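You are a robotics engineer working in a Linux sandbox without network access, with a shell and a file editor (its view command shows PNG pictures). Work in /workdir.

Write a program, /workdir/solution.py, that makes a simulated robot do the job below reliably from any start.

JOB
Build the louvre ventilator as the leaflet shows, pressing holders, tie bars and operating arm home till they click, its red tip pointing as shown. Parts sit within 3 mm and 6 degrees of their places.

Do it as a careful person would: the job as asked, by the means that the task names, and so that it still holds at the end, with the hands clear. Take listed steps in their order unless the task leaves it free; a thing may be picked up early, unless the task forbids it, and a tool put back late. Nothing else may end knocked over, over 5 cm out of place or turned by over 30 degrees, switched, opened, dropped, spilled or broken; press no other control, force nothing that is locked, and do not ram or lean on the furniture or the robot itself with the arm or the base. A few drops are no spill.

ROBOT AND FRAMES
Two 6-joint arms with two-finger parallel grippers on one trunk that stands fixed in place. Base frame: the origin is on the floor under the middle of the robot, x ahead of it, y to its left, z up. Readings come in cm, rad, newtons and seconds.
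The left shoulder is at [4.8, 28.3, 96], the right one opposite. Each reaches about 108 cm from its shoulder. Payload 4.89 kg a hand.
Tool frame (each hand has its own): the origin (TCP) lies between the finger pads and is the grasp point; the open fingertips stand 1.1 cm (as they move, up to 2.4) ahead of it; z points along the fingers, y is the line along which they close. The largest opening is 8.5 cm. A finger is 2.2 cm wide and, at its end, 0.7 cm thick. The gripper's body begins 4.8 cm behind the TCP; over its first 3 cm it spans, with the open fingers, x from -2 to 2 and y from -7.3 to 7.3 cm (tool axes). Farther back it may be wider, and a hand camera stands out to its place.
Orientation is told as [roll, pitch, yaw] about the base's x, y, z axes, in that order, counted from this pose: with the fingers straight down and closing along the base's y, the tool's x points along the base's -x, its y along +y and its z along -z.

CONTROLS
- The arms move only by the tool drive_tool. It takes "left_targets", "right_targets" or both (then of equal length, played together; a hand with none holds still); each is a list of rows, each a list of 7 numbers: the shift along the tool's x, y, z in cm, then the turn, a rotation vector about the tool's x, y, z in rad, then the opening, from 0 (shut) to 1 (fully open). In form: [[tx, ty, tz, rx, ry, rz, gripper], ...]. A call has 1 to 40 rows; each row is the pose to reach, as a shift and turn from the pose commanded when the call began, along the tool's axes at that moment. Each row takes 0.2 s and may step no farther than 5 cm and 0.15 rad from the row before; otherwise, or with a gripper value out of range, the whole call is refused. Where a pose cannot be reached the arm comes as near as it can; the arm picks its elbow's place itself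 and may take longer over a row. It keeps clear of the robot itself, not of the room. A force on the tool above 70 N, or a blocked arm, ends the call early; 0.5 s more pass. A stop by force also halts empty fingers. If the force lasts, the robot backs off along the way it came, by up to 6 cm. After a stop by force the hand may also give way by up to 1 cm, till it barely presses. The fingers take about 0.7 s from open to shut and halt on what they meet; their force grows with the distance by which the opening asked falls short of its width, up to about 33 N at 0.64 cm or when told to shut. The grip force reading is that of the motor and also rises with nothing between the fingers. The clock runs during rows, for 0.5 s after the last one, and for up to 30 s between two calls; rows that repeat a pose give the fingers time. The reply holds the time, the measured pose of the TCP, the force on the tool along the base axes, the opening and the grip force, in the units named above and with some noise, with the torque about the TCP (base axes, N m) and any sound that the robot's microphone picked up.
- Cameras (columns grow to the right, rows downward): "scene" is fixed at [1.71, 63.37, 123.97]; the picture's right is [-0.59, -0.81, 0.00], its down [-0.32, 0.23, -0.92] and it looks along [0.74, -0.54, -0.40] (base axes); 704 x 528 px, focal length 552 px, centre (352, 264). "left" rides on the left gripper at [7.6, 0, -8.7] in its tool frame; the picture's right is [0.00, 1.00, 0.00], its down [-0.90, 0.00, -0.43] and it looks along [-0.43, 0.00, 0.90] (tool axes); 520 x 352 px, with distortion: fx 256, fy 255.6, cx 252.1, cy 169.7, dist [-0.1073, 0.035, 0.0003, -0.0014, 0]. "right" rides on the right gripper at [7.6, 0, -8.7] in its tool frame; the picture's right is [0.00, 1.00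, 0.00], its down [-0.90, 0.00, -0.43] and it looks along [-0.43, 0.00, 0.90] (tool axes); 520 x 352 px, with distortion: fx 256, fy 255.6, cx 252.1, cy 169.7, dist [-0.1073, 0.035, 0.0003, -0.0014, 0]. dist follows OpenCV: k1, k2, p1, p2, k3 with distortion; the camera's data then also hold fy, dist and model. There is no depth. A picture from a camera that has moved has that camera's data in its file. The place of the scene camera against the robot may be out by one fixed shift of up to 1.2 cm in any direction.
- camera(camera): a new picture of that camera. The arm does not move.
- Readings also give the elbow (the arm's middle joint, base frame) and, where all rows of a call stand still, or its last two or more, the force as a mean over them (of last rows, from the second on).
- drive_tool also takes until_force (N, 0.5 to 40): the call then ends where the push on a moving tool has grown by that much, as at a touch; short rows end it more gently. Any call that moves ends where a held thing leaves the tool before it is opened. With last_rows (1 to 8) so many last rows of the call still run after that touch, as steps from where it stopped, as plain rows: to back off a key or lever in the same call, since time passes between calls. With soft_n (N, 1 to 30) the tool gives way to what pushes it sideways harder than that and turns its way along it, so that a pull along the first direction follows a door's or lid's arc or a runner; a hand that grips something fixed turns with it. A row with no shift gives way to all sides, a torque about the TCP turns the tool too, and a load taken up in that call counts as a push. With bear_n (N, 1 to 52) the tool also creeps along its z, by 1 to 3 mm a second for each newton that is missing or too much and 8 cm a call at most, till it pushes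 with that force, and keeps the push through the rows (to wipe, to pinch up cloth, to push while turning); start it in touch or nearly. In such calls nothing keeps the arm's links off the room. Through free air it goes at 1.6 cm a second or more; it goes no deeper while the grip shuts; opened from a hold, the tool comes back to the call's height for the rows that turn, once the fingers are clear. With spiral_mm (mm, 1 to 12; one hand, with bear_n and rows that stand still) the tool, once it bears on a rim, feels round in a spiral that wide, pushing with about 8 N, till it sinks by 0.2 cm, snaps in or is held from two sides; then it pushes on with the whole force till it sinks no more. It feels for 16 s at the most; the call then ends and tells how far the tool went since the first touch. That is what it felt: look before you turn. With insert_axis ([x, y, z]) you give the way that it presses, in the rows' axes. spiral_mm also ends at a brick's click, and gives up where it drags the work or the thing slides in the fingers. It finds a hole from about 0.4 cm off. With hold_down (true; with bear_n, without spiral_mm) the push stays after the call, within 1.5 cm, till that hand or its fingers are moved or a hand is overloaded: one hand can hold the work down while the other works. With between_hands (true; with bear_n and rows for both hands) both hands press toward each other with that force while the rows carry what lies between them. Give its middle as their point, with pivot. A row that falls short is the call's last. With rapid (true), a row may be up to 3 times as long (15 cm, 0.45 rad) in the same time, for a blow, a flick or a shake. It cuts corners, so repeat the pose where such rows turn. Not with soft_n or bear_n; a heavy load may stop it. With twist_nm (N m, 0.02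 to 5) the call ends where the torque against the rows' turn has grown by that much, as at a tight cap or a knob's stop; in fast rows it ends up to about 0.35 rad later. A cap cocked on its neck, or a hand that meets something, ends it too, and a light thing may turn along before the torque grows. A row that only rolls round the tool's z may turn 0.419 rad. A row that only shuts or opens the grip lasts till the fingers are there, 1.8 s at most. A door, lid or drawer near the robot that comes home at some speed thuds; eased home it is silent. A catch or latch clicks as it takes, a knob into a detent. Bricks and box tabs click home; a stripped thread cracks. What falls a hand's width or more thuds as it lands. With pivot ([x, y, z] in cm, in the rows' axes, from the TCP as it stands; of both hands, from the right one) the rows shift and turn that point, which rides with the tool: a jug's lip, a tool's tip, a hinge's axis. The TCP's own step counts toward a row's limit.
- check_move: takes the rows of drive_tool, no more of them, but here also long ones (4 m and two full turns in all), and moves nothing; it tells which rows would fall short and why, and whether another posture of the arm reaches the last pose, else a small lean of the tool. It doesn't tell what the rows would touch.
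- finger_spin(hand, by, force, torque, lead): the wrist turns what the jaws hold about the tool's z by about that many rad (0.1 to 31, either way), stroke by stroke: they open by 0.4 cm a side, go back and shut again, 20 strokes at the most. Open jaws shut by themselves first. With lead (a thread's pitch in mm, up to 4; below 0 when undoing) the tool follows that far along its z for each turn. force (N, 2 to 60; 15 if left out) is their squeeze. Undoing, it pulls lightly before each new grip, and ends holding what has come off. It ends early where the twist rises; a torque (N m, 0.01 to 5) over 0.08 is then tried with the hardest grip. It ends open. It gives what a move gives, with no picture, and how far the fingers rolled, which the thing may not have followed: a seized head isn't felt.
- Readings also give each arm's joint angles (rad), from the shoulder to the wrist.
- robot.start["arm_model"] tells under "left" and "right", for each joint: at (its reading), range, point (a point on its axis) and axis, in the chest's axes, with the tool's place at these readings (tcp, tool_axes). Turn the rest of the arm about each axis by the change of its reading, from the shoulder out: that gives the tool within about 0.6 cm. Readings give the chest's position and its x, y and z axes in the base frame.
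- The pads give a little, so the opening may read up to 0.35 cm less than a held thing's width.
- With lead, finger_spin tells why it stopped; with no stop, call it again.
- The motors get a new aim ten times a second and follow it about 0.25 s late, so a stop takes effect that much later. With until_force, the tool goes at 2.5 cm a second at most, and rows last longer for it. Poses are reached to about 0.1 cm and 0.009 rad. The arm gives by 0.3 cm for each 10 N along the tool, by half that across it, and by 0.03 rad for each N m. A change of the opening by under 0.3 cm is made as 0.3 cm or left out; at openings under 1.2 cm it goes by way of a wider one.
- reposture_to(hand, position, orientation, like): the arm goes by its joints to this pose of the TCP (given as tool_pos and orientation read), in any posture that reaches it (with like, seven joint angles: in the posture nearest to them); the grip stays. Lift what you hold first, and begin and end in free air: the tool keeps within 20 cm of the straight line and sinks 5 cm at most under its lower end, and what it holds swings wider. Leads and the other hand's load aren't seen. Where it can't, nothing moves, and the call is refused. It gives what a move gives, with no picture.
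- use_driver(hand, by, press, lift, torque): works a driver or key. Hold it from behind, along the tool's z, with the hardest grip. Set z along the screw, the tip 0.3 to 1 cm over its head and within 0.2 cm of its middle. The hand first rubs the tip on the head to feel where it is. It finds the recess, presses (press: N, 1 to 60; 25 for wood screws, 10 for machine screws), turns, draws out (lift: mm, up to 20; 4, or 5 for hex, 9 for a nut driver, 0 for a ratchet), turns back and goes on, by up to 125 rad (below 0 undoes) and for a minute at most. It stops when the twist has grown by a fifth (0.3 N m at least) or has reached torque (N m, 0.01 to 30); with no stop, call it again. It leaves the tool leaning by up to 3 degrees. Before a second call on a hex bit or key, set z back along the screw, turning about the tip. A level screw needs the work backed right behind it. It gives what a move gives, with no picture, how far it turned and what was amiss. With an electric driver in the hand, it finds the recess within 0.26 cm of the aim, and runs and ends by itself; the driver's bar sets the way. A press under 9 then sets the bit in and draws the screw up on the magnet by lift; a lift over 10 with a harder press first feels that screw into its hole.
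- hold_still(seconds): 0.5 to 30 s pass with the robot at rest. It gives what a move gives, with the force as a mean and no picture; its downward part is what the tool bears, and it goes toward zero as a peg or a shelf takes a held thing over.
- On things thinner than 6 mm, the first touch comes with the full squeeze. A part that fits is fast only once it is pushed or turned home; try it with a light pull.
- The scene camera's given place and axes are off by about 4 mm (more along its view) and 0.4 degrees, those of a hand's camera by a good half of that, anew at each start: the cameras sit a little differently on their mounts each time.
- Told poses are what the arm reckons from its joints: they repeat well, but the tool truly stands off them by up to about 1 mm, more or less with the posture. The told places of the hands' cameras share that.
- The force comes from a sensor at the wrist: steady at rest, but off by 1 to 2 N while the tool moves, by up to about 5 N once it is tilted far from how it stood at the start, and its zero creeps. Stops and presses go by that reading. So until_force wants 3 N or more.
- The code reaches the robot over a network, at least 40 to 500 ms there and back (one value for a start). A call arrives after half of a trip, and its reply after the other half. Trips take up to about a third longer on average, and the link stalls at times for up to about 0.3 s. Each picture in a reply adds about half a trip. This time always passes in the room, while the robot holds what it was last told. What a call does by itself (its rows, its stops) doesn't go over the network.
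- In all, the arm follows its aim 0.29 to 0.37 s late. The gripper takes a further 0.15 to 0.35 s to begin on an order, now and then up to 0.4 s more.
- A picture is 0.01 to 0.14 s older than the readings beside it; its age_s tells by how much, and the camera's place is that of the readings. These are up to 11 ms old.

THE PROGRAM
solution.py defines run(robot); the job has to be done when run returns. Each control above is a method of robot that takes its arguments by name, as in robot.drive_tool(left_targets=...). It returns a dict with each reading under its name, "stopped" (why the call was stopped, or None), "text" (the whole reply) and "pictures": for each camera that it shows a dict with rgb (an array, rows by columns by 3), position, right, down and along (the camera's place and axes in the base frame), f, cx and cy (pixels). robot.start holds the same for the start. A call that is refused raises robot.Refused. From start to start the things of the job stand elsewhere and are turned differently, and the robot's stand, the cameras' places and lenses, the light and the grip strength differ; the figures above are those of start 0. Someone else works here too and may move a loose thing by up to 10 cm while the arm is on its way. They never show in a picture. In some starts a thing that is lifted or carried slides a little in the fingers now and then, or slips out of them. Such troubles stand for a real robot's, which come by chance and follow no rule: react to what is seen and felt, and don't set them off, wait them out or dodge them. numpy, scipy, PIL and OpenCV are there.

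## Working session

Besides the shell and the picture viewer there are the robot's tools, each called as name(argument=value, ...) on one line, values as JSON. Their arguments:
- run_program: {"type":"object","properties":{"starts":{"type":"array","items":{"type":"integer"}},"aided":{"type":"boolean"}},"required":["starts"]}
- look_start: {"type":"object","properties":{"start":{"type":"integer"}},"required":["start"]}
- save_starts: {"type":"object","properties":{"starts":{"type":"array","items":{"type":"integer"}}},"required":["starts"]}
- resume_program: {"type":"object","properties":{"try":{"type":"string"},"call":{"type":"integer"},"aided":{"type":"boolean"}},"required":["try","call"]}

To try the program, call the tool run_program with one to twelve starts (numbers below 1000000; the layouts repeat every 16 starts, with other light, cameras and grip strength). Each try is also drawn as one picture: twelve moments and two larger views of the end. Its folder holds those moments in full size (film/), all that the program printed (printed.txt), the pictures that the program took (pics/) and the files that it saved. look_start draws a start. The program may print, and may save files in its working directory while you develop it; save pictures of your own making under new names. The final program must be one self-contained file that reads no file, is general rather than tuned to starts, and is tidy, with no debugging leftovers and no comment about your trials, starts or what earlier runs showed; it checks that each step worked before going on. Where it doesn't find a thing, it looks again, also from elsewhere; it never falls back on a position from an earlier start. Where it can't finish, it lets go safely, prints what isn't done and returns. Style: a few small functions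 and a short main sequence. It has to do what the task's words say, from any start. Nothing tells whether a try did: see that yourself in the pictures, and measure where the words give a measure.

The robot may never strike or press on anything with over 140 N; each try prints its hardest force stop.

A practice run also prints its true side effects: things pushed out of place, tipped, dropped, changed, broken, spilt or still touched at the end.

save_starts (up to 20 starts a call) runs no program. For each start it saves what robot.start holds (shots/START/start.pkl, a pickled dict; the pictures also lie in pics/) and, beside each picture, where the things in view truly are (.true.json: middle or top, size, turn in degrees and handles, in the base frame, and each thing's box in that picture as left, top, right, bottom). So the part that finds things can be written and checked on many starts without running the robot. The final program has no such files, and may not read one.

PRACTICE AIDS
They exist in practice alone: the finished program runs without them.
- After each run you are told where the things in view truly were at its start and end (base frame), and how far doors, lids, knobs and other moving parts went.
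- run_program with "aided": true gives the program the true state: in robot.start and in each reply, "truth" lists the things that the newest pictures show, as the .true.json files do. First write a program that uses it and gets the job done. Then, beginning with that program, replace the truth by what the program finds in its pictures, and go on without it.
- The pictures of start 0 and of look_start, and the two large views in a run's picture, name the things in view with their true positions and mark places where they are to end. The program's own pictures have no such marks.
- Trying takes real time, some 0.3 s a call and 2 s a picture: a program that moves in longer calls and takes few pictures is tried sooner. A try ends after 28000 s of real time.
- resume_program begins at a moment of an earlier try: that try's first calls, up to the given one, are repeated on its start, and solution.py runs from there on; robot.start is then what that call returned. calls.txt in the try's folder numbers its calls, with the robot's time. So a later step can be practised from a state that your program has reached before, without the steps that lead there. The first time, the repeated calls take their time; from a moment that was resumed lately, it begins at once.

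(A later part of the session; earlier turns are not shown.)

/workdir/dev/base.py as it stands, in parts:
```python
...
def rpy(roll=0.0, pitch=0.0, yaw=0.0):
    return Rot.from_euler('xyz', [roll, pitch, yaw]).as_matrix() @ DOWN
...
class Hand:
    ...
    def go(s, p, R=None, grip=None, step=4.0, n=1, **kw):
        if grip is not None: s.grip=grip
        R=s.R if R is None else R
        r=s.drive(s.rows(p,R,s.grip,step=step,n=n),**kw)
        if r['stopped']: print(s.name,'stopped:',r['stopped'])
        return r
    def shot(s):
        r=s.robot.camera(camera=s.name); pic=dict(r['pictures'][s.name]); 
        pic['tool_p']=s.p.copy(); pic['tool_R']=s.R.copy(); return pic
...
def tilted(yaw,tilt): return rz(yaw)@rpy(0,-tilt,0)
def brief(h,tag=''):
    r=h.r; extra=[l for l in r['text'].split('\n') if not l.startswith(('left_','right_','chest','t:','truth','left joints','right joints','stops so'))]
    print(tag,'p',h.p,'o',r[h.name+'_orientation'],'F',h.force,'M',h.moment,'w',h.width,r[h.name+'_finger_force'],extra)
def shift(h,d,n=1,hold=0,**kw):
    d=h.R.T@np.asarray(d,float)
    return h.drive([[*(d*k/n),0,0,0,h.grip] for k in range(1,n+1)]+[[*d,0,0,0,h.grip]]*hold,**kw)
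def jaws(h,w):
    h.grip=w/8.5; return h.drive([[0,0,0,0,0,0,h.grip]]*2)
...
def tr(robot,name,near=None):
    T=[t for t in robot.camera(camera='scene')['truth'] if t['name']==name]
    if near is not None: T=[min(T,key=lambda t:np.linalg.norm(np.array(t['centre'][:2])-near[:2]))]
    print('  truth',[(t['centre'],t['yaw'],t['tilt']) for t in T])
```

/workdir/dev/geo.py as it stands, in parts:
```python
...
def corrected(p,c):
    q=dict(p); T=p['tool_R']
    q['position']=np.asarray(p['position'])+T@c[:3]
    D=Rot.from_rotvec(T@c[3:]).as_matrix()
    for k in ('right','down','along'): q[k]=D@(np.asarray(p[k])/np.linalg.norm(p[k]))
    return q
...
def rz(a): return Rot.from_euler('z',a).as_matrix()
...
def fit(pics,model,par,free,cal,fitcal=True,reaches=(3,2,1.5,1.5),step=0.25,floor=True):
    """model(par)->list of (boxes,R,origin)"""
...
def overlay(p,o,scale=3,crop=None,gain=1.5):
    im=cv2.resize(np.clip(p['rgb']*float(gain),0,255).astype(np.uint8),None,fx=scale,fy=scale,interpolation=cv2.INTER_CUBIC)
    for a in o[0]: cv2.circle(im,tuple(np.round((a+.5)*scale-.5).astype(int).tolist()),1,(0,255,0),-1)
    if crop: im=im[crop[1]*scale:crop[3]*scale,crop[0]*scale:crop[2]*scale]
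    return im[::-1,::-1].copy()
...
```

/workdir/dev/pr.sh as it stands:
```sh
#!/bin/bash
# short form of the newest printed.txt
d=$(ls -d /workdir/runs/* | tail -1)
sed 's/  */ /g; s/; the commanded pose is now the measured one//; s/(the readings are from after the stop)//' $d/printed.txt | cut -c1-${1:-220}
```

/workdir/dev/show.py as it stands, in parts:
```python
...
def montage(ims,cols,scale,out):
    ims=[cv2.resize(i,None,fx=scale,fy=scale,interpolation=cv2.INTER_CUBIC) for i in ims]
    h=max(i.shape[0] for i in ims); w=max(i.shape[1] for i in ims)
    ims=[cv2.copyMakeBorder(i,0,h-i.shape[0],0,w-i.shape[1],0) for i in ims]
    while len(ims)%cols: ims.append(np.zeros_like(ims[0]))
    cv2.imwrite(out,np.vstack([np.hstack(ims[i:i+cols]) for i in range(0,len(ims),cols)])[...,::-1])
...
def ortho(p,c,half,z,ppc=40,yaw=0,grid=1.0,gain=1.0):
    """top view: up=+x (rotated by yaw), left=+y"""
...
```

```bash
cd /workdir; dev/pr.sh 130 | sed 's/ o \[[^]]*\]//; s/ w [0-9. ]*//' | grep -v "^at\|^lift" | head -70
```

```text
shut p [ 77.49 -27.12 76.57] F [-0.6 0.7 -0.6] M [-0.12 -0.11 -0.01][]
above p [65.73 10.04 88.6 ] F [-1.5 -0.1 -0.1] M [ 0.01 -0.2 0.02][]
 truth [([65.7, 10.1, 86.5], 90.0, 0)]
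down0 p [65.72 10.03 88.36] F [-0.5 0.2 -0.4] M [-0.04 -0.07 0. ][]
down1 p [65.63 10.05 88.07] F [ 0.4 -0.7 1.4] M [-0.25 -0.02 0. ][]
down2 p [65.66 10.05 87.78] F [-0.2 0.2 0.9] M [-0.23 -0.04 0. ][]
down3 p [65.65 10.03 87.6 ] F [-0.4 0.1 3.8] M [-0.25 -0.03 0.02][]
down4 p [65.69 10.06 87.6 ] F [-0.8 -0.2 9.7] M [-0.26 0.02 0.05][]
down5 p [65.71 10.05 87.6 ] F [-0.9 0.2 14.5] M [-0.2 0.05 0.07][]
down6 p [65.74 10.07 87.59] F [-1.9 -0.9 20.4] M [-0.17 0.09 0.07][]
down7 p [65.78 10.1 87.56] F [-2.5 -1.4 24. ] M [-0.15 0.1 0.07][]
down8 p [65.82 10.13 87.55] F [-3.8 -2.3 29.4] M [-0.1 0.07 0.06][]
down9 p [65.74 10.03 86.84] F [-3.4 -3.1 20.6] M [-0.1 0.22 0.01][]
down10 p [65.74 10.03 86.83] F [-3.7 -3.2 27. ] M [-0.1 0.28 0.01][]
down11 p [65.74 10.03 86.83] F [-4.5 -3.6 32.8] M [-0.18 0.35 -0.01][]
 truth [([65.8, 10.1, 85.2], 90.0, 1)]
shut p [ 73.45 -38.13 76.6 ] F [-1.3 1. 0.2] M [-0.17 -0.14 0. ][]
above p [86.07 1.01 90.1 ] F [-0.2 0.2 -1. ] M [-0.07 -0.03 0. ]['right hand out of reach, a
down0 p [86.04 1.01 89.9 ] F [-0.3 0.2 -0.3] M [-0.08 -0.04 -0.01][]
down1 p [86.1 1.07 89.57] F [-0.3 0.3 -0.9] M [-0.08 -0.02 -0.01][]
down2 p [86.09 1.07 89.26] F [-0.7 0.4 -0.4] M [-0.11 -0.08 0.01][]
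down3 p [86.06 1.05 88.99] F [-0.9 0.2 -0.8] M [-0.08 -0.11 0.01][]
down4 p [86.01 1.05 88.65] F [-0.5 -0.2 -0.6] M [-0.02 -0.06 0.01][]
down5 p [86.1 1.1 88.37] F [ 0.3 0.4 -0.6] M [-0.1 0.06 0. ][]
down6 p [86.17 1.06 88.09] F [-0.8 0.6 -0.5] M [-0.06 -0.12 0. ][]
down7 p [86.15 1.07 87.82] F [0.2 0.1 1.7] M [ 0.22 -0.03 0.02][]
down8 p [86.14 1.11 87.51] F [-0.7 -0.3 2.7] M [ 0.18 -0.14 -0.02][]
down9 p [86.11 1.06 87.21] F [-0.5 -0.1 1.4] M [ 0.14 -0.11 -0.01][]
down10 p [86.17 1.09 86.96] F [-1.3 1. 1.7] M [ 0.11 -0.23 0. ][]
down11 p [86.11 1.08 86.64] F [-0.5 0.5 1.4] M [ 0.17 -0.12 0.01][]
down12 p [86.15 1.06 86.42] F [-1.3 0.6 4. ] M [ 0.2 -0.21 0.03][]
down13 p [86.17 1.09 86.38] F [-1.8 0.6 7.3] M [ 0.16 -0.19 0.04][]
shut p [ 58.38 -13.74 76.68] F [-0.4 0.6 -0.4] M [-0.09 -0.05 -0.01][]
above p [73.22 -7.97 81.78] F [-0.2 0.4 -1.3] M [-0.07 -0.03 0.02][]
down0 p [73.22 -7.98 81.44] F [-0.8 0.2 -1. ] M [-0.03 -0.1 0. ][]
down1 p [73.23 -7.97 81.43] F [-2.2 -0.3 5.6] M [-0.09 0.01 0. ][]
down2 p [73.23 -7.97 81.43] F [-4. -1.2 11.5] M [-0.08 0.09 0.01][]
down3 p [73.24 -7.97 81.43] F [-5.7 -1.6 17.4] M [-0.14 0.16 0.02][]
down4 p [73.24 -7.97 81.43] F [-7.4 -2.6 23.6] M [-0.12 0.24 0.02][]
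down5 p [73.31 -7.97 81.36] F [-6.7 -2.9 25.2] M [-0.1 0.29 0.02][]
down6 p [73.4 -7.93 81.2 ] F [-4.5 -2.4 28.9] M [-0.07 0.16 0.01][]
down7 p [73.39 -7.92 81.19] F [-6.3 -2.6 34.6] M [-0.17 0.17 -0.02][]
push p [60.5 9.89 78.54] F [-1.1 0. -0.5] M [-0.04 -0.17 0. ][]
push p [60.94 9.99 78.54] F [-0.7 0.3 0.1] M [-0.08 -0.12 0. ][]
push p [61.43 9.93 78.53] F [-0.8 -0.1 -0.1] M [ 0.01 -0.11 0. ][]
push p [61.8 9.96 78.58] F [-5.1 0.4 0.8] M [-0.1 -0.09 0. ][]
push p [62.36 9.96 78.6 ] F [-4.5 0. -0.1] M [-0.02 -0.03 0.01][]
push p [62.79 10.01 78.56] F [-5.5 0.3 1.4] M [-0.11 -0.04 0. ][]
push p [63.41 9.97 78.53] F [-4.8 -0.1 1.2] M [-0.04 -0.06 -0.01][]
push p [63.88 9.97 78.62] F [-4.3 -0.6 0.9] M [ 0.1 0.07 -0.01][]
```

```bash
cd /workdir; grep -c heard runs/008_start0/printed.txt; grep heard runs/008_start0/printed.txt | cut -c1-250; cd dev; python3 -c "
from show import *
P=pickle.load(open('../runs/008_start0/x.pkl','rb'))
f=lambda k: P[k]['rgb'][::-1,::-1].copy()
montage([f(k) for k in ['above0','in0','armabove','armafter']],2,1.4,'../view/a.png')
"; ls ../runs/008_start0/film
```

```text
0
00_275s.png
01_291s.png
02_298s.png
03_315s.png
04_316s.png
05_334s.png
06_334s.png
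07_352s.png
08_373s.png
09_394s.png
10_415s.png
11_422s.png
```

View /workdir/view/a.png

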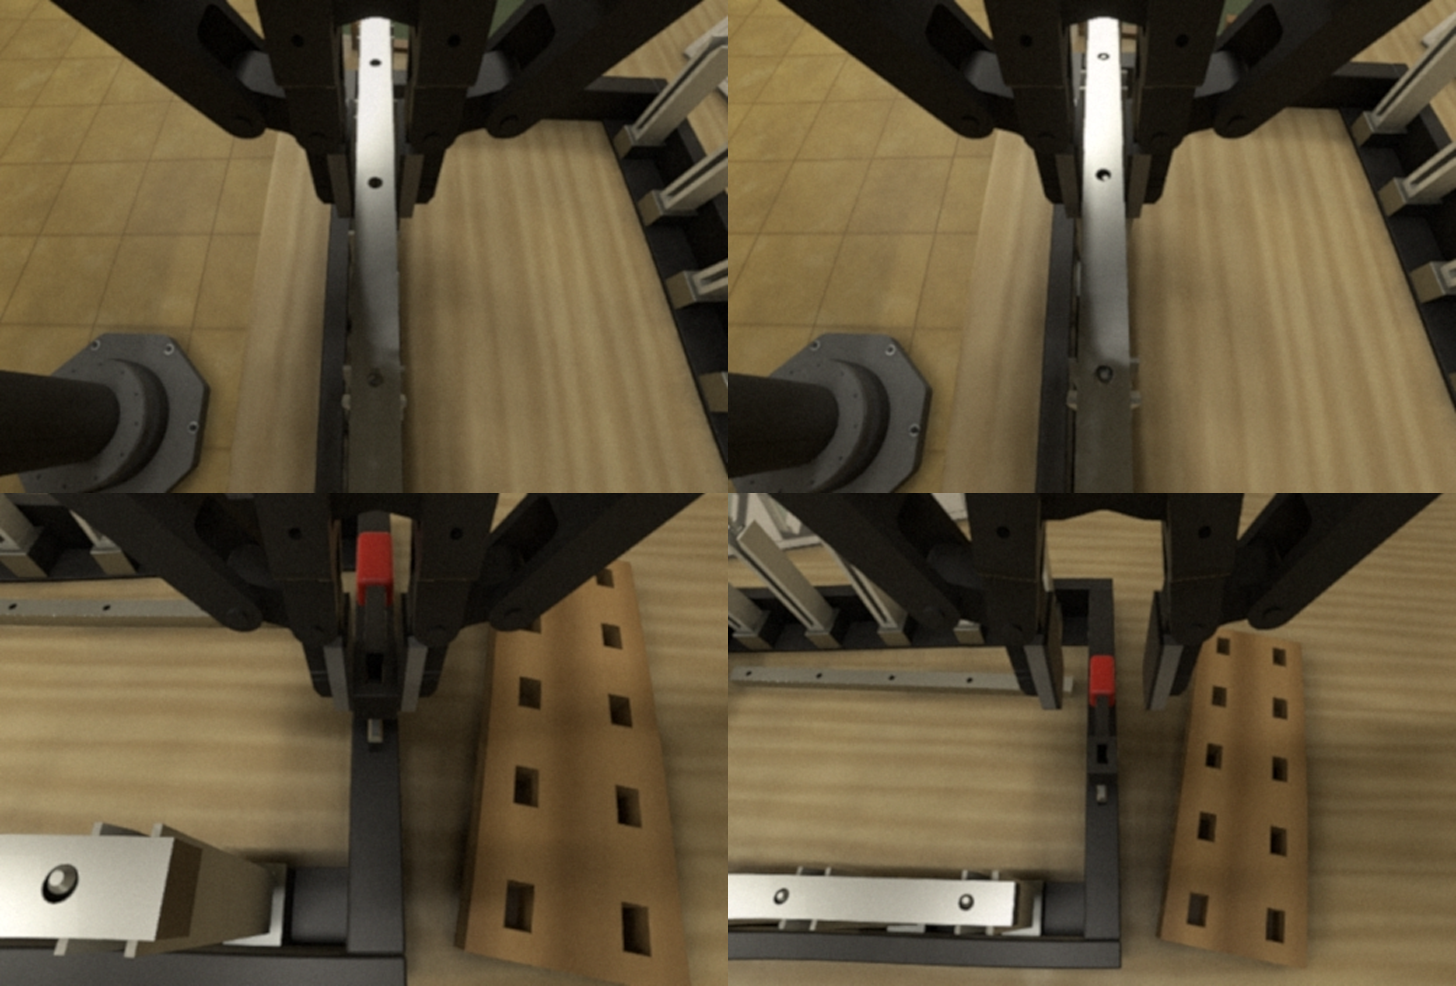

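```bash
cd /workdir/dev; python3 -c "
from geo import *; from show import *
P=pickle.load(open('../runs/008_start0/x.pkl','rb')); P1=pickle.load(open('../runs/003_start0/explore1.pkl','rb')); P0=pickle.load(open('../runs/002_start0/explore0.pkl','rb'))
par,cal=pickle.load(open('frame2.pkl','rb')); par['hl']=.3
ims=[]
for p in [P['armabove'],P['armafter'],P1['tab0'],P1['f8'],P0['pin'],P0['holders2']]:
    ims.append(ortho(corrected(p,cal),(73.2,-8),(3.5,2),78.7,50,gain=1.6))
montage(ims,6,1,'../view/a.png')
for k in ['armabove','armafter']:
    q,_,o=fit([P[k]],frame_model,par,['x','y','yaw'],cal,False,reaches=(12,8,5,3,2))
"
```

```text
n 389 med 0.281 {'x': 77.09, 'y': 9.951, 'yaw': -0.007} cal [0.1727, -0.0031, -0.1847, -0.0014, 0.0029, -0.0006]
n 1181 med 0.374 {'x': 77.06, 'y': 9.956, 'yaw': -0.001} cal [0.1727, -0.0031, -0.1847, -0.0014, 0.0029, -0.0006]
```

View /workdir/view/a.png

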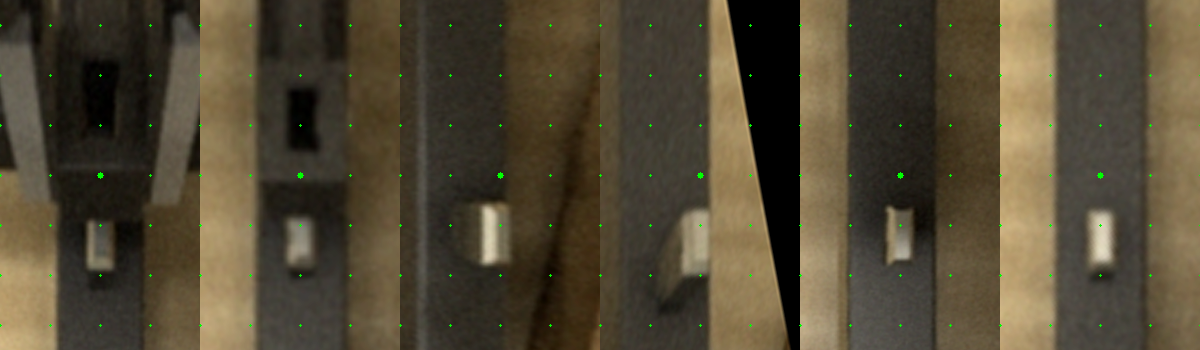

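```bash
cd /workdir; cat > solution.py <<'EOF'
import sys; sys.path.insert(0,'/workdir/dev')
from base import *
def press(H,top,tag,n=16,lim=48):
    jaws(H,0); H.go(top+[0,0,2.45+3]); H.go(top+[0,0,2.45+.2])
    for k in range(n):
        shift(H,[0,0,-.4],2,2); brief(H,f'{tag}{k}')
        if H.force[2]>lim or 'heard' in H.r['text']: break
    shift(H,[0,0,8],4)
def run(robot):
    L,H=Hand(robot,'left'),Hand(robot,'right')
    L.go([50,50,105])
    pics={}
    G=np.array([77.47-3.35,-27.17,76.55]);S=np.array([65.72,10.0-3.35,88.15]);Rg=tilted(.005,0)
    H.go([*G[:2],92],Rg,grip=3/8.5); H.go(G+[0,0,5],Rg)
    H.go(G,Rg,step=2); jaws(H,0); shift(H,[0,0,14],4,2)
    Rp=tilted(np.pi/2,0)
    H.go([75,-10,91],tilted(0.3,0)); H.go(S+[0,0,2],Rp); H.go(S+[0,0,.4],Rp); H.go(S+[0,0,.4],Rp); brief(H,'above')
    for k in range(8):
        r=shift(H,[0,0,-.3],2,2); brief(H,f'down{k}')
        if H.force[2]>8: break
    H.go(H.p); jaws(H,3); shift(H,[0,0,5],4); tr(robot,'tie bar'); pics['loose']=H.shot()
    for b in (-3.35,10,-10):
        press(H,np.array([65.72,10+b,86.1]),f'bar{b} '); tr(robot,'tie bar')
    jaws(H,8.5); pics['pressed']=H.shot()
    H.go([75,-10,95],tilted(0.3,0))
    yaw=1.403; hub=np.array([58.369,-13.742,76.6]); G=hub; Rg=tilted(yaw,0)
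    H.go([*G[:2],92],Rg,grip=3/8.5); H.go(G+[0,0,5],Rg); H.go(G,Rg,step=2); jaws(H,0)
    shift(H,[0,0,14],4,2)
    S=np.array([77.03-5,9.96-18,76.6+4.8]); Rp=tilted(0,0)
    H.go(S+[0,0,9],Rp); H.go(S+[0,0,.4],Rp); H.go(S+[0,0,.4],Rp); pics['armabove']=H.shot(); brief(H,'above')
    for k in range(14):
        r=shift(H,[0,0,-.3],2,2); brief(H,f'down{k}')
        if H.force[2]>28 or 'heard' in H.r['text']: break
    H.go(H.p); jaws(H,3); shift(H,[0,0,6],4); pics['armafter']=H.shot()
    press(H,np.array([72.03,-8.04,79.5]),'arm ')
    H.go([58,5,95],rpy(),grip=0); H.go([60,10,78.5]); shift(H,[8.5,0,0],10)
    shift(H,[-3,0,0]); shift(H,[0,0,15],4)
    pickle.dump(pics,open('x.pkl','wb'))
EOF
```

```text
(no output)
```

resume_program(try="006_start0", call=159, aided=true)

```text
start 0: the program ran to its end; ended at 425 s after 100 calls; force stops 0; side effects: none; picture: runs/009_start0/film.png
truly, at the start (base frame, cm): frosted slat middle [73.7, 53.0, 78.6], turned -98.0 degrees; frosted slat middle [73.1, 49.1, 78.6], turned -98.0 degrees; frosted slat middle [72.5, 45.1, 78.6], turned -98.0 degrees; frosted slat middle [71.9, 41.2, 78.6], turned -98.0 degrees; frosted slat middle [71.3, 37.2, 78.6], turned -98.0 degrees; blade holder middle [65.7, -13.3, 80.0], turned -103.0 degrees; blade holder middle [64.6, -17.8, 80.0], turned -103.0 degrees; blade holder middle [70.5, -14.5, 80.0], turned -103.0 degrees; blade holder middle [69.5, -18.9, 80.0], turned -103.0 degrees; blade holder middle [75.4, -15.6, 80.0], turned -103.0 degrees; blade holder middle [74.3, -20.1, 80.0], turned -103.0 degrees; blade holder middle [80.3, -16.7, 80.0], turned -103.0 degrees; blade holder middle [79.2, -21.2, 80.0], turned -103.0 degrees; blade holder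 middle [85.1, -17.9, 80.0], turned -103.0 degrees; blade holder middle [84.1, -22.4, 80.0], turned -103.0 degrees; tie bar middle [77.5, -27.0, 74.5], turned 0.0 degrees
truly, at the end (base frame, cm): frosted slat middle [73.7, 53.0, 78.6], turned -98.0 degrees; frosted slat middle [73.1, 49.1, 78.6], turned -98.0 degrees; frosted slat middle [72.5, 45.1, 78.6], turned -98.0 degrees; frosted slat middle [71.9, 41.2, 78.6], turned -98.0 degrees; frosted slat middle [71.3, 37.2, 78.6], turned -98.0 degrees; blade holder middle [95.1, 23.3, 80.1], turned -91.0 degrees; blade holder middle [95.2, 16.6, 80.1], turned -90.0 degrees; blade holder middle [95.1, 9.9, 80.1], turned -90.0 degrees; blade holder middle [95.1, 3.2, 80.1], turned -90.0 degrees; blade holder middle [95.1, -3.5, 80.1], turned -90.0 degrees; blade holder middle [72.5, 23.4, 80.1], turned -90.0 degrees; blade holder middle [72.5, 16.7, 80.1], turned -90.0 degrees; blade holder middle [72.5, 10.0, 80.1], turned -90.0 degrees; blade holder middle [72.5, 3.3, 80.1], turned -90.0 degrees; blade holder middle [72.5, -3.4, 80.1], turned -90.0 degrees; tie bar middle [72.5, 10.0, 85.0], turned 90.0 degrees
1.576] F [-1.8 -0.7 12.9] M [-0.17 -0.08  0.05] w 0.0 23.0 []
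bar-10 1 p [6.578e+01 2.000e-02 8.888e+01] o [-0.009, 0.002, 1.576] F [-2.  -0.6 18.5] M [-0.28 -0.02  0.08] w 0.0 22.9 []
bar-10 2 p [6.576e+01 3.000e-02 8.887e+01] o [-0.012, 0.004, 1.576] F [-2.1 -0.3 26.3] M [-0.42 -0.05  0.05] w 0.0 22.9 []
bar-10 3 p [6.580e+01 6.000e-02 8.888e+01] o [-0.014, 0.005, 1.578] F [-3.  -1.3 33.9] M [-0.46  0.    0.1 ] w 0.0 22.9 []
bar-10 4 p [65.85  0.09 88.87] o [-0.018, 0.007, 1.578] F [-3.8 -1.1 41.5] M [-0.56 -0.04  0.11] w 0.0 22.5 []
bar-10 5 p [65.85  0.1  88.85] o [-0.019, 0.007, 1.578] F [-4.9 -1.2 49. ] M [-0.63 -0.01  0.13] w 0.0 23.4 []
  truth [([65.8, 10.1, 85.0], 90.0, 0)]
above p [71.97 -8.02 81.78] o [0.002, 0.005, 0.0] F [-0.1  0.6  0.1] M [-0.1  -0.01  0.  ] w 1.61 32.7 []
down0 p [71.97 -8.01 81.57] o [0.002, 0.005, 0.0] F [-0.6  0.3  0.2] M [-0.05 -0.07  0.01] w 1.61 32.9 []
down1 p [71.99 -8.02 81.23] o [0.002, 0.005, 0.0] F [0.1 0.2 0.4] M [-0.03 -0.09  0.02] w 1.61 32.6 []
down2 p [72.   -8.01 80.92] o [0.002, 0.005, 0.0] F [-0.2  0.4 -0.1] M [-0.02 -0.1   0.01] w 1.61 33.4 []
down3 p [72.   -8.03 80.58] o [0.002, 0.005, 0.0] F [-0.4  0.4 -0.4] M [-0.07 -0.05  0.01] w 1.61 32.7 []
down4 p [72.02 -8.   80.36] o [0.002, 0.005, 0.0] F [ 0.  -0.4  0.9] M [ 0.05 -0.02  0.  ] w 1.61 32.7 []
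down5 p [72.06 -7.98 80.35] o [0.002, 0.003, 0.0] F [-0.8  0.   5.9] M [-0.03 -0.05  0.  ] w 1.61 32.5 []
down6 p [72.09 -8.02 80.33] o [0.003, 0.0, 0.0] F [-1.3  0.4 11.4] M [ 0.02 -0.01  0.  ] w 1.61 32.5 []
down7 p [72.03 -7.98 80.23] o [0.001, -0.002, 0.0] F [-3.3  0.1 15.8] M [-0.04 -0.04 -0.03] w 1.61 32.4 ['heard: snap']
arm 0 p [71.99 -7.99 81.78] o [0.002, 0.003, 0.0] F [-0.3 -0.1 -0.1] M [ 0.01 -0.04  0.01] w 0.0 23.7 []
arm 1 p [72.01 -7.97 81.6 ] o [0.002, 0.002, 0.0] F [-1.3 -0.1  5.1] M [-0.09  0.02 -0.01] w 0.0 23.0 []
arm 2 p [72.01 -7.97 81.6 ] o [0.002, 0.002, 0.0] F [-3.9 -0.7 12.6] M [-0.16  0.02 -0.02] w 0.0 22.6 []
arm 3 p [72.01 -7.97 81.6 ] o [0.002, 0.002, 0.0] F [-5.8 -2.  20.6] M [-0.12  0.14 -0.02] w 0.0 23.0 []
arm 4 p [72.01 -7.97 81.59] o [0.002, 0.0, 0.0] F [-8.2 -2.8 28.9] M [-0.18  0.17 -0.02] w 0.0 23.1 []
arm 5 p [72.01 -7.97 81.59] o [0.002, 0.0, 0.0] F [-10.3  -3.8  37.1] M [-0.16  0.23 -0.02] w 0.0 23.0 []
arm 6 p [72.02 -7.97 81.59] o [0.002, 0.0, 0.0] F [-12.2  -4.5  45.4] M [-0.22  0.31 -0.03] w 0.0 23.2 []
arm 7 p [72.03 -7.96 81.59] o [0.002, 0.0, -0.002] F [-13.7  -5.3  52.9] M [-0.22  0.41 -0.02] w 0.0 23.1 []
```

```bash
cd /workdir; dev/pr.sh 170 | sed 's/ o \[[^]]*\]//; s/ w [0-9. ]*//; s/\[\]//; s/ M \[[^]]*\]//' | awk 'NR%1==0' | head -80
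```

```text
above p [65.66 6.66 88.48] F [-0.1 -0.1 -0.2]
down0 p [65.66 6.65 88.25] F [-0.6 0.1 -0.1]
down1 p [65.71 6.66 88.12] F [-0.5 0.2 2.9]
down2 p [65.73 6.67 87.86] F [-0.4 1.1 3.6]
down3 p [65.74 6.67 87.72] F [0.1 0.1 7.5]
down4 p [65.76 6.65 87.71] F [-0.4 1. 12.5]
 truth [([65.8, 10.0, 85.5], 90.0, 3)]
bar-3.35 0 p [65.79 6.61 88.63] F [-0.6 0.3 5. ]
bar-3.35 1 p [65.83 6.64 88.62] F [-1.4 -0.2 12.4]
bar-3.35 2 p [65.81 6.65 88.61] F [-1.8 1.1 20.3]
bar-3.35 3 p [65.82 6.68 88.59] F [-2.8 0.5 27.3]
bar-3.35 4 p [65.83 6.73 88.58] F [-3.1 -0.4 32.8]
bar-3.35 5 p [65.87 6.74 88.57] F [-3.6 -0.4 40.7]
bar-3.35 6 p [65.88 6.76 88.56] F [-4.3 -0.6 47.7]
bar-3.35 7 p [65.9 6.79 88.55] F [-5.7 -1.4 55. ]
 truth [([65.8, 10.0, 85.5], 90.0, 3)]
bar10 0 p [65.79 19.96 88.43] F [0. 0.5 0. ]
bar10 1 p [65.8 19.97 88.03] F [0.3 0.3 0.2]
bar10 2 p [65.82 19.98 88.02] F [0. 0.3 7.2]
bar10 3 p [65.84 20.03 88. ] F [-0.2 -0.4 14. ]
bar10 4 p [65.84 20.03 88. ] F [-0.6 0.6 20.4]
bar10 5 p [65.87 20.06 87.99] F [-1.5 0.2 27.7]
bar10 6 p [65.9 20.11 87.99] F [-2.4 -0.4 34.1]
bar10 7 p [65.88 20.12 87.98] F [-2.3 0.6 41.1]
bar10 8 p [65.88 20.15 87.97] F [-1.8 -0.9 47.9]
bar10 9 p [65.92 20.17 87.98] F [-4. -0.7 54.8]
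 truth [([65.7, 10.1, 85.5], 90.0, 3)]
bar-10 0 p [ 6.572e+01 -1.000e-02 8.890e+01] F [-1.8 -0.7 12.9]
bar-10 1 p [6.578e+01 2.000e-02 8.888e+01] F [-2. -0.6 18.5]
bar-10 2 p [6.576e+01 3.000e-02 8.887e+01] F [-2.1 -0.3 26.3]
bar-10 3 p [6.580e+01 6.000e-02 8.888e+01] F [-3. -1.3 33.9]
bar-10 4 p [65.85 0.09 88.87] F [-3.8 -1.1 41.5]
bar-10 5 p [65.85 0.1 88.85] F [-4.9 -1.2 49. ]
 truth [([65.8, 10.1, 85.0], 90.0, 0)]
above p [71.97 -8.02 81.78] F [-0.1 0.6 0.1]
down0 p [71.97 -8.01 81.57] F [-0.6 0.3 0.2]
down1 p [71.99 -8.02 81.23] F [0.1 0.2 0.4]
down2 p [72. -8.01 80.92] F [-0.2 0.4 -0.1]
down3 p [72. -8.03 80.58] F [-0.4 0.4 -0.4]
down4 p [72.02 -8. 80.36] F [ 0. -0.4 0.9]
down5 p [72.06 -7.98 80.35] F [-0.8 0. 5.9]
down6 p [72.09 -8.02 80.33] F [-1.3 0.4 11.4]
down7 p [72.03 -7.98 80.23] F [-3.3 0.1 15.8]['heard: snap']
arm 0 p [71.99 -7.99 81.78] F [-0.3 -0.1 -0.1]
arm 1 p [72.01 -7.97 81.6 ] F [-1.3 -0.1 5.1]
arm 2 p [72.01 -7.97 81.6 ] F [-3.9 -0.7 12.6]
arm 3 p [72.01 -7.97 81.6 ] F [-5.8 -2. 20.6]
arm 4 p [72.01 -7.97 81.59] F [-8.2 -2.8 28.9]
arm 5 p [72.01 -7.97 81.59] F [-10.3 -3.8 37.1]
arm 6 p [72.02 -7.97 81.59] F [-12.2 -4.5 45.4]
arm 7 p [72.03 -7.96 81.59] F [-13.7 -5.3 52.9]
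```

```bash
cd /workdir/dev; cat > fit_more.py <<'EOF'
import geo
from geo import *; from show import *
P=pickle.load(open('../runs/003_start0/explore1.pkl','rb')); P0=pickle.load(open('../runs/002_start0/explore0.pkl','rb')); P6=pickle.load(open('../runs/006_start0/x.pkl','rb'));P5=pickle.load(open('../runs/005_start0/x.pkl','rb'))
par,cal=pickle.load(open('frame2.pkl','rb'))
pics=[P[f'f{i}'] for i in range(13)]+[P['tab0'],P0['pin'],P0['holders2'],P0['holders']]
par.update(hs=2.2,hl=0.3,tu=-5,tv=-18,tw=.25,th=4.75,H=3.6); cal[2]+=0.15
par,cal,o=fit(pics,frame_model,par,[k for k in par if k not in('hs','hl','pitch','row')],cal,reaches=(3,2,1.5),step=0.3)
pickle.dump((par,cal),open('frame3.pkl','wb'))
geo.finger_mask=lambda uv:np.zeros(len(uv),bool)
def holder(q):
    B=[[-q['tl'],q['tl'],-q['tw'],q['tw'],0,1.6],[-1.1,1.1,-q['o'],q['o'],1.6,q['fl']],[-.2,.2,-q['i'],q['i'],q['fl'],8.9],[-q['pin'],q['pin'],-q['pin'],q['pin'],8.9,11]]
    for t in(1,-1):
        B.append([-1.1,1.1,*sorted([t*q['i'],t*q['o']]),q['fl'],8.9]);B.append([-1.1,1.1,*sorted([t*q['i2'],t*q['o2']]),9.5,q['top']])
    return [(B,rz(0),np.array([q['x'],q['y'],q['z']]))]
ims=[]
for k in ('above0','above3'):
    p=P5[k];t=p['tool_p']
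    q=dict(x=t[0],y=t[1],z=t[2]-8.5,tl=.8,tw=.42,o=.6,i=.28,fl=2.0,pin=.17,i2=.5,o2=.7,top=9.9)
    q,_,o=fit([p],holder,q,['y','z'],cal,False,reaches=(4,3),step=.1,floor=False)
    q,_,o=fit([p],holder,q,[a for a in q if a not in('tl','x')],cal,False,reaches=(3,2,1.5),step=.1,floor=False);print(t)
    ims+=[overlay(p,o[0],4,(215,90,290,335),1.5),overlay(p,([],),4,(215,90,290,335),1.5)]
montage(ims,4,1,'../view/a.png')
EOF
python3 fit_more.py
```

```text
n 19701 med 0.281 {'x': 77.008, 'y': 9.959, 'yaw': -0.0, 'ui': 12.918, 'uo': 14.265, 'vi': 17.046, 'vo': 18.964, 'H': 3.489, 'ul': 9.71, 'su': 1.478, 'sv': 1.106, 'hu': 0.84, 'hv': 0.48, 'tu': -4.98, 'tv': -17.994, 'tl': 0.561, 'tw': 0.165, 'th': 4.822} cal [0.1678, 0.0072, -0.2759, -0.0009, 0.0031, -0.0006]
n 796 med 0.798 {'y': -3.471, 'z': 76.667} cal [0.1678, 0.0072, -0.2759, -0.0009, 0.0031, -0.0006]
n 728 med 0.213 {'y': -3.457, 'z': 76.679, 'tw': 0.453, 'o': 0.69, 'i': 0.248, 'fl': 2.193, 'pin': 0.167, 'i2': 0.542, 'o2': 0.683, 'top': 9.893} cal [0.1678, 0.0072, -0.2759, -0.0009, 0.0031, -0.0006]
[88.3  -3.46 85.29]
n 793 med 0.846 {'y': -3.535, 'z': 76.818} cal [0.1678, 0.0072, -0.2759, -0.0009, 0.0031, -0.0006]
n 735 med 0.269 {'y': -3.544, 'z': 76.878, 'tw': 0.439, 'o': 0.682, 'i': 0.247, 'fl': 1.953, 'pin': 0.231, 'i2': 0.492, 'o2': 0.665, 'top': 9.762} cal [0.1678, 0.0072, -0.2759, -0.0009, 0.0031, -0.0006]
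[65.68 -3.53 85.34]
```

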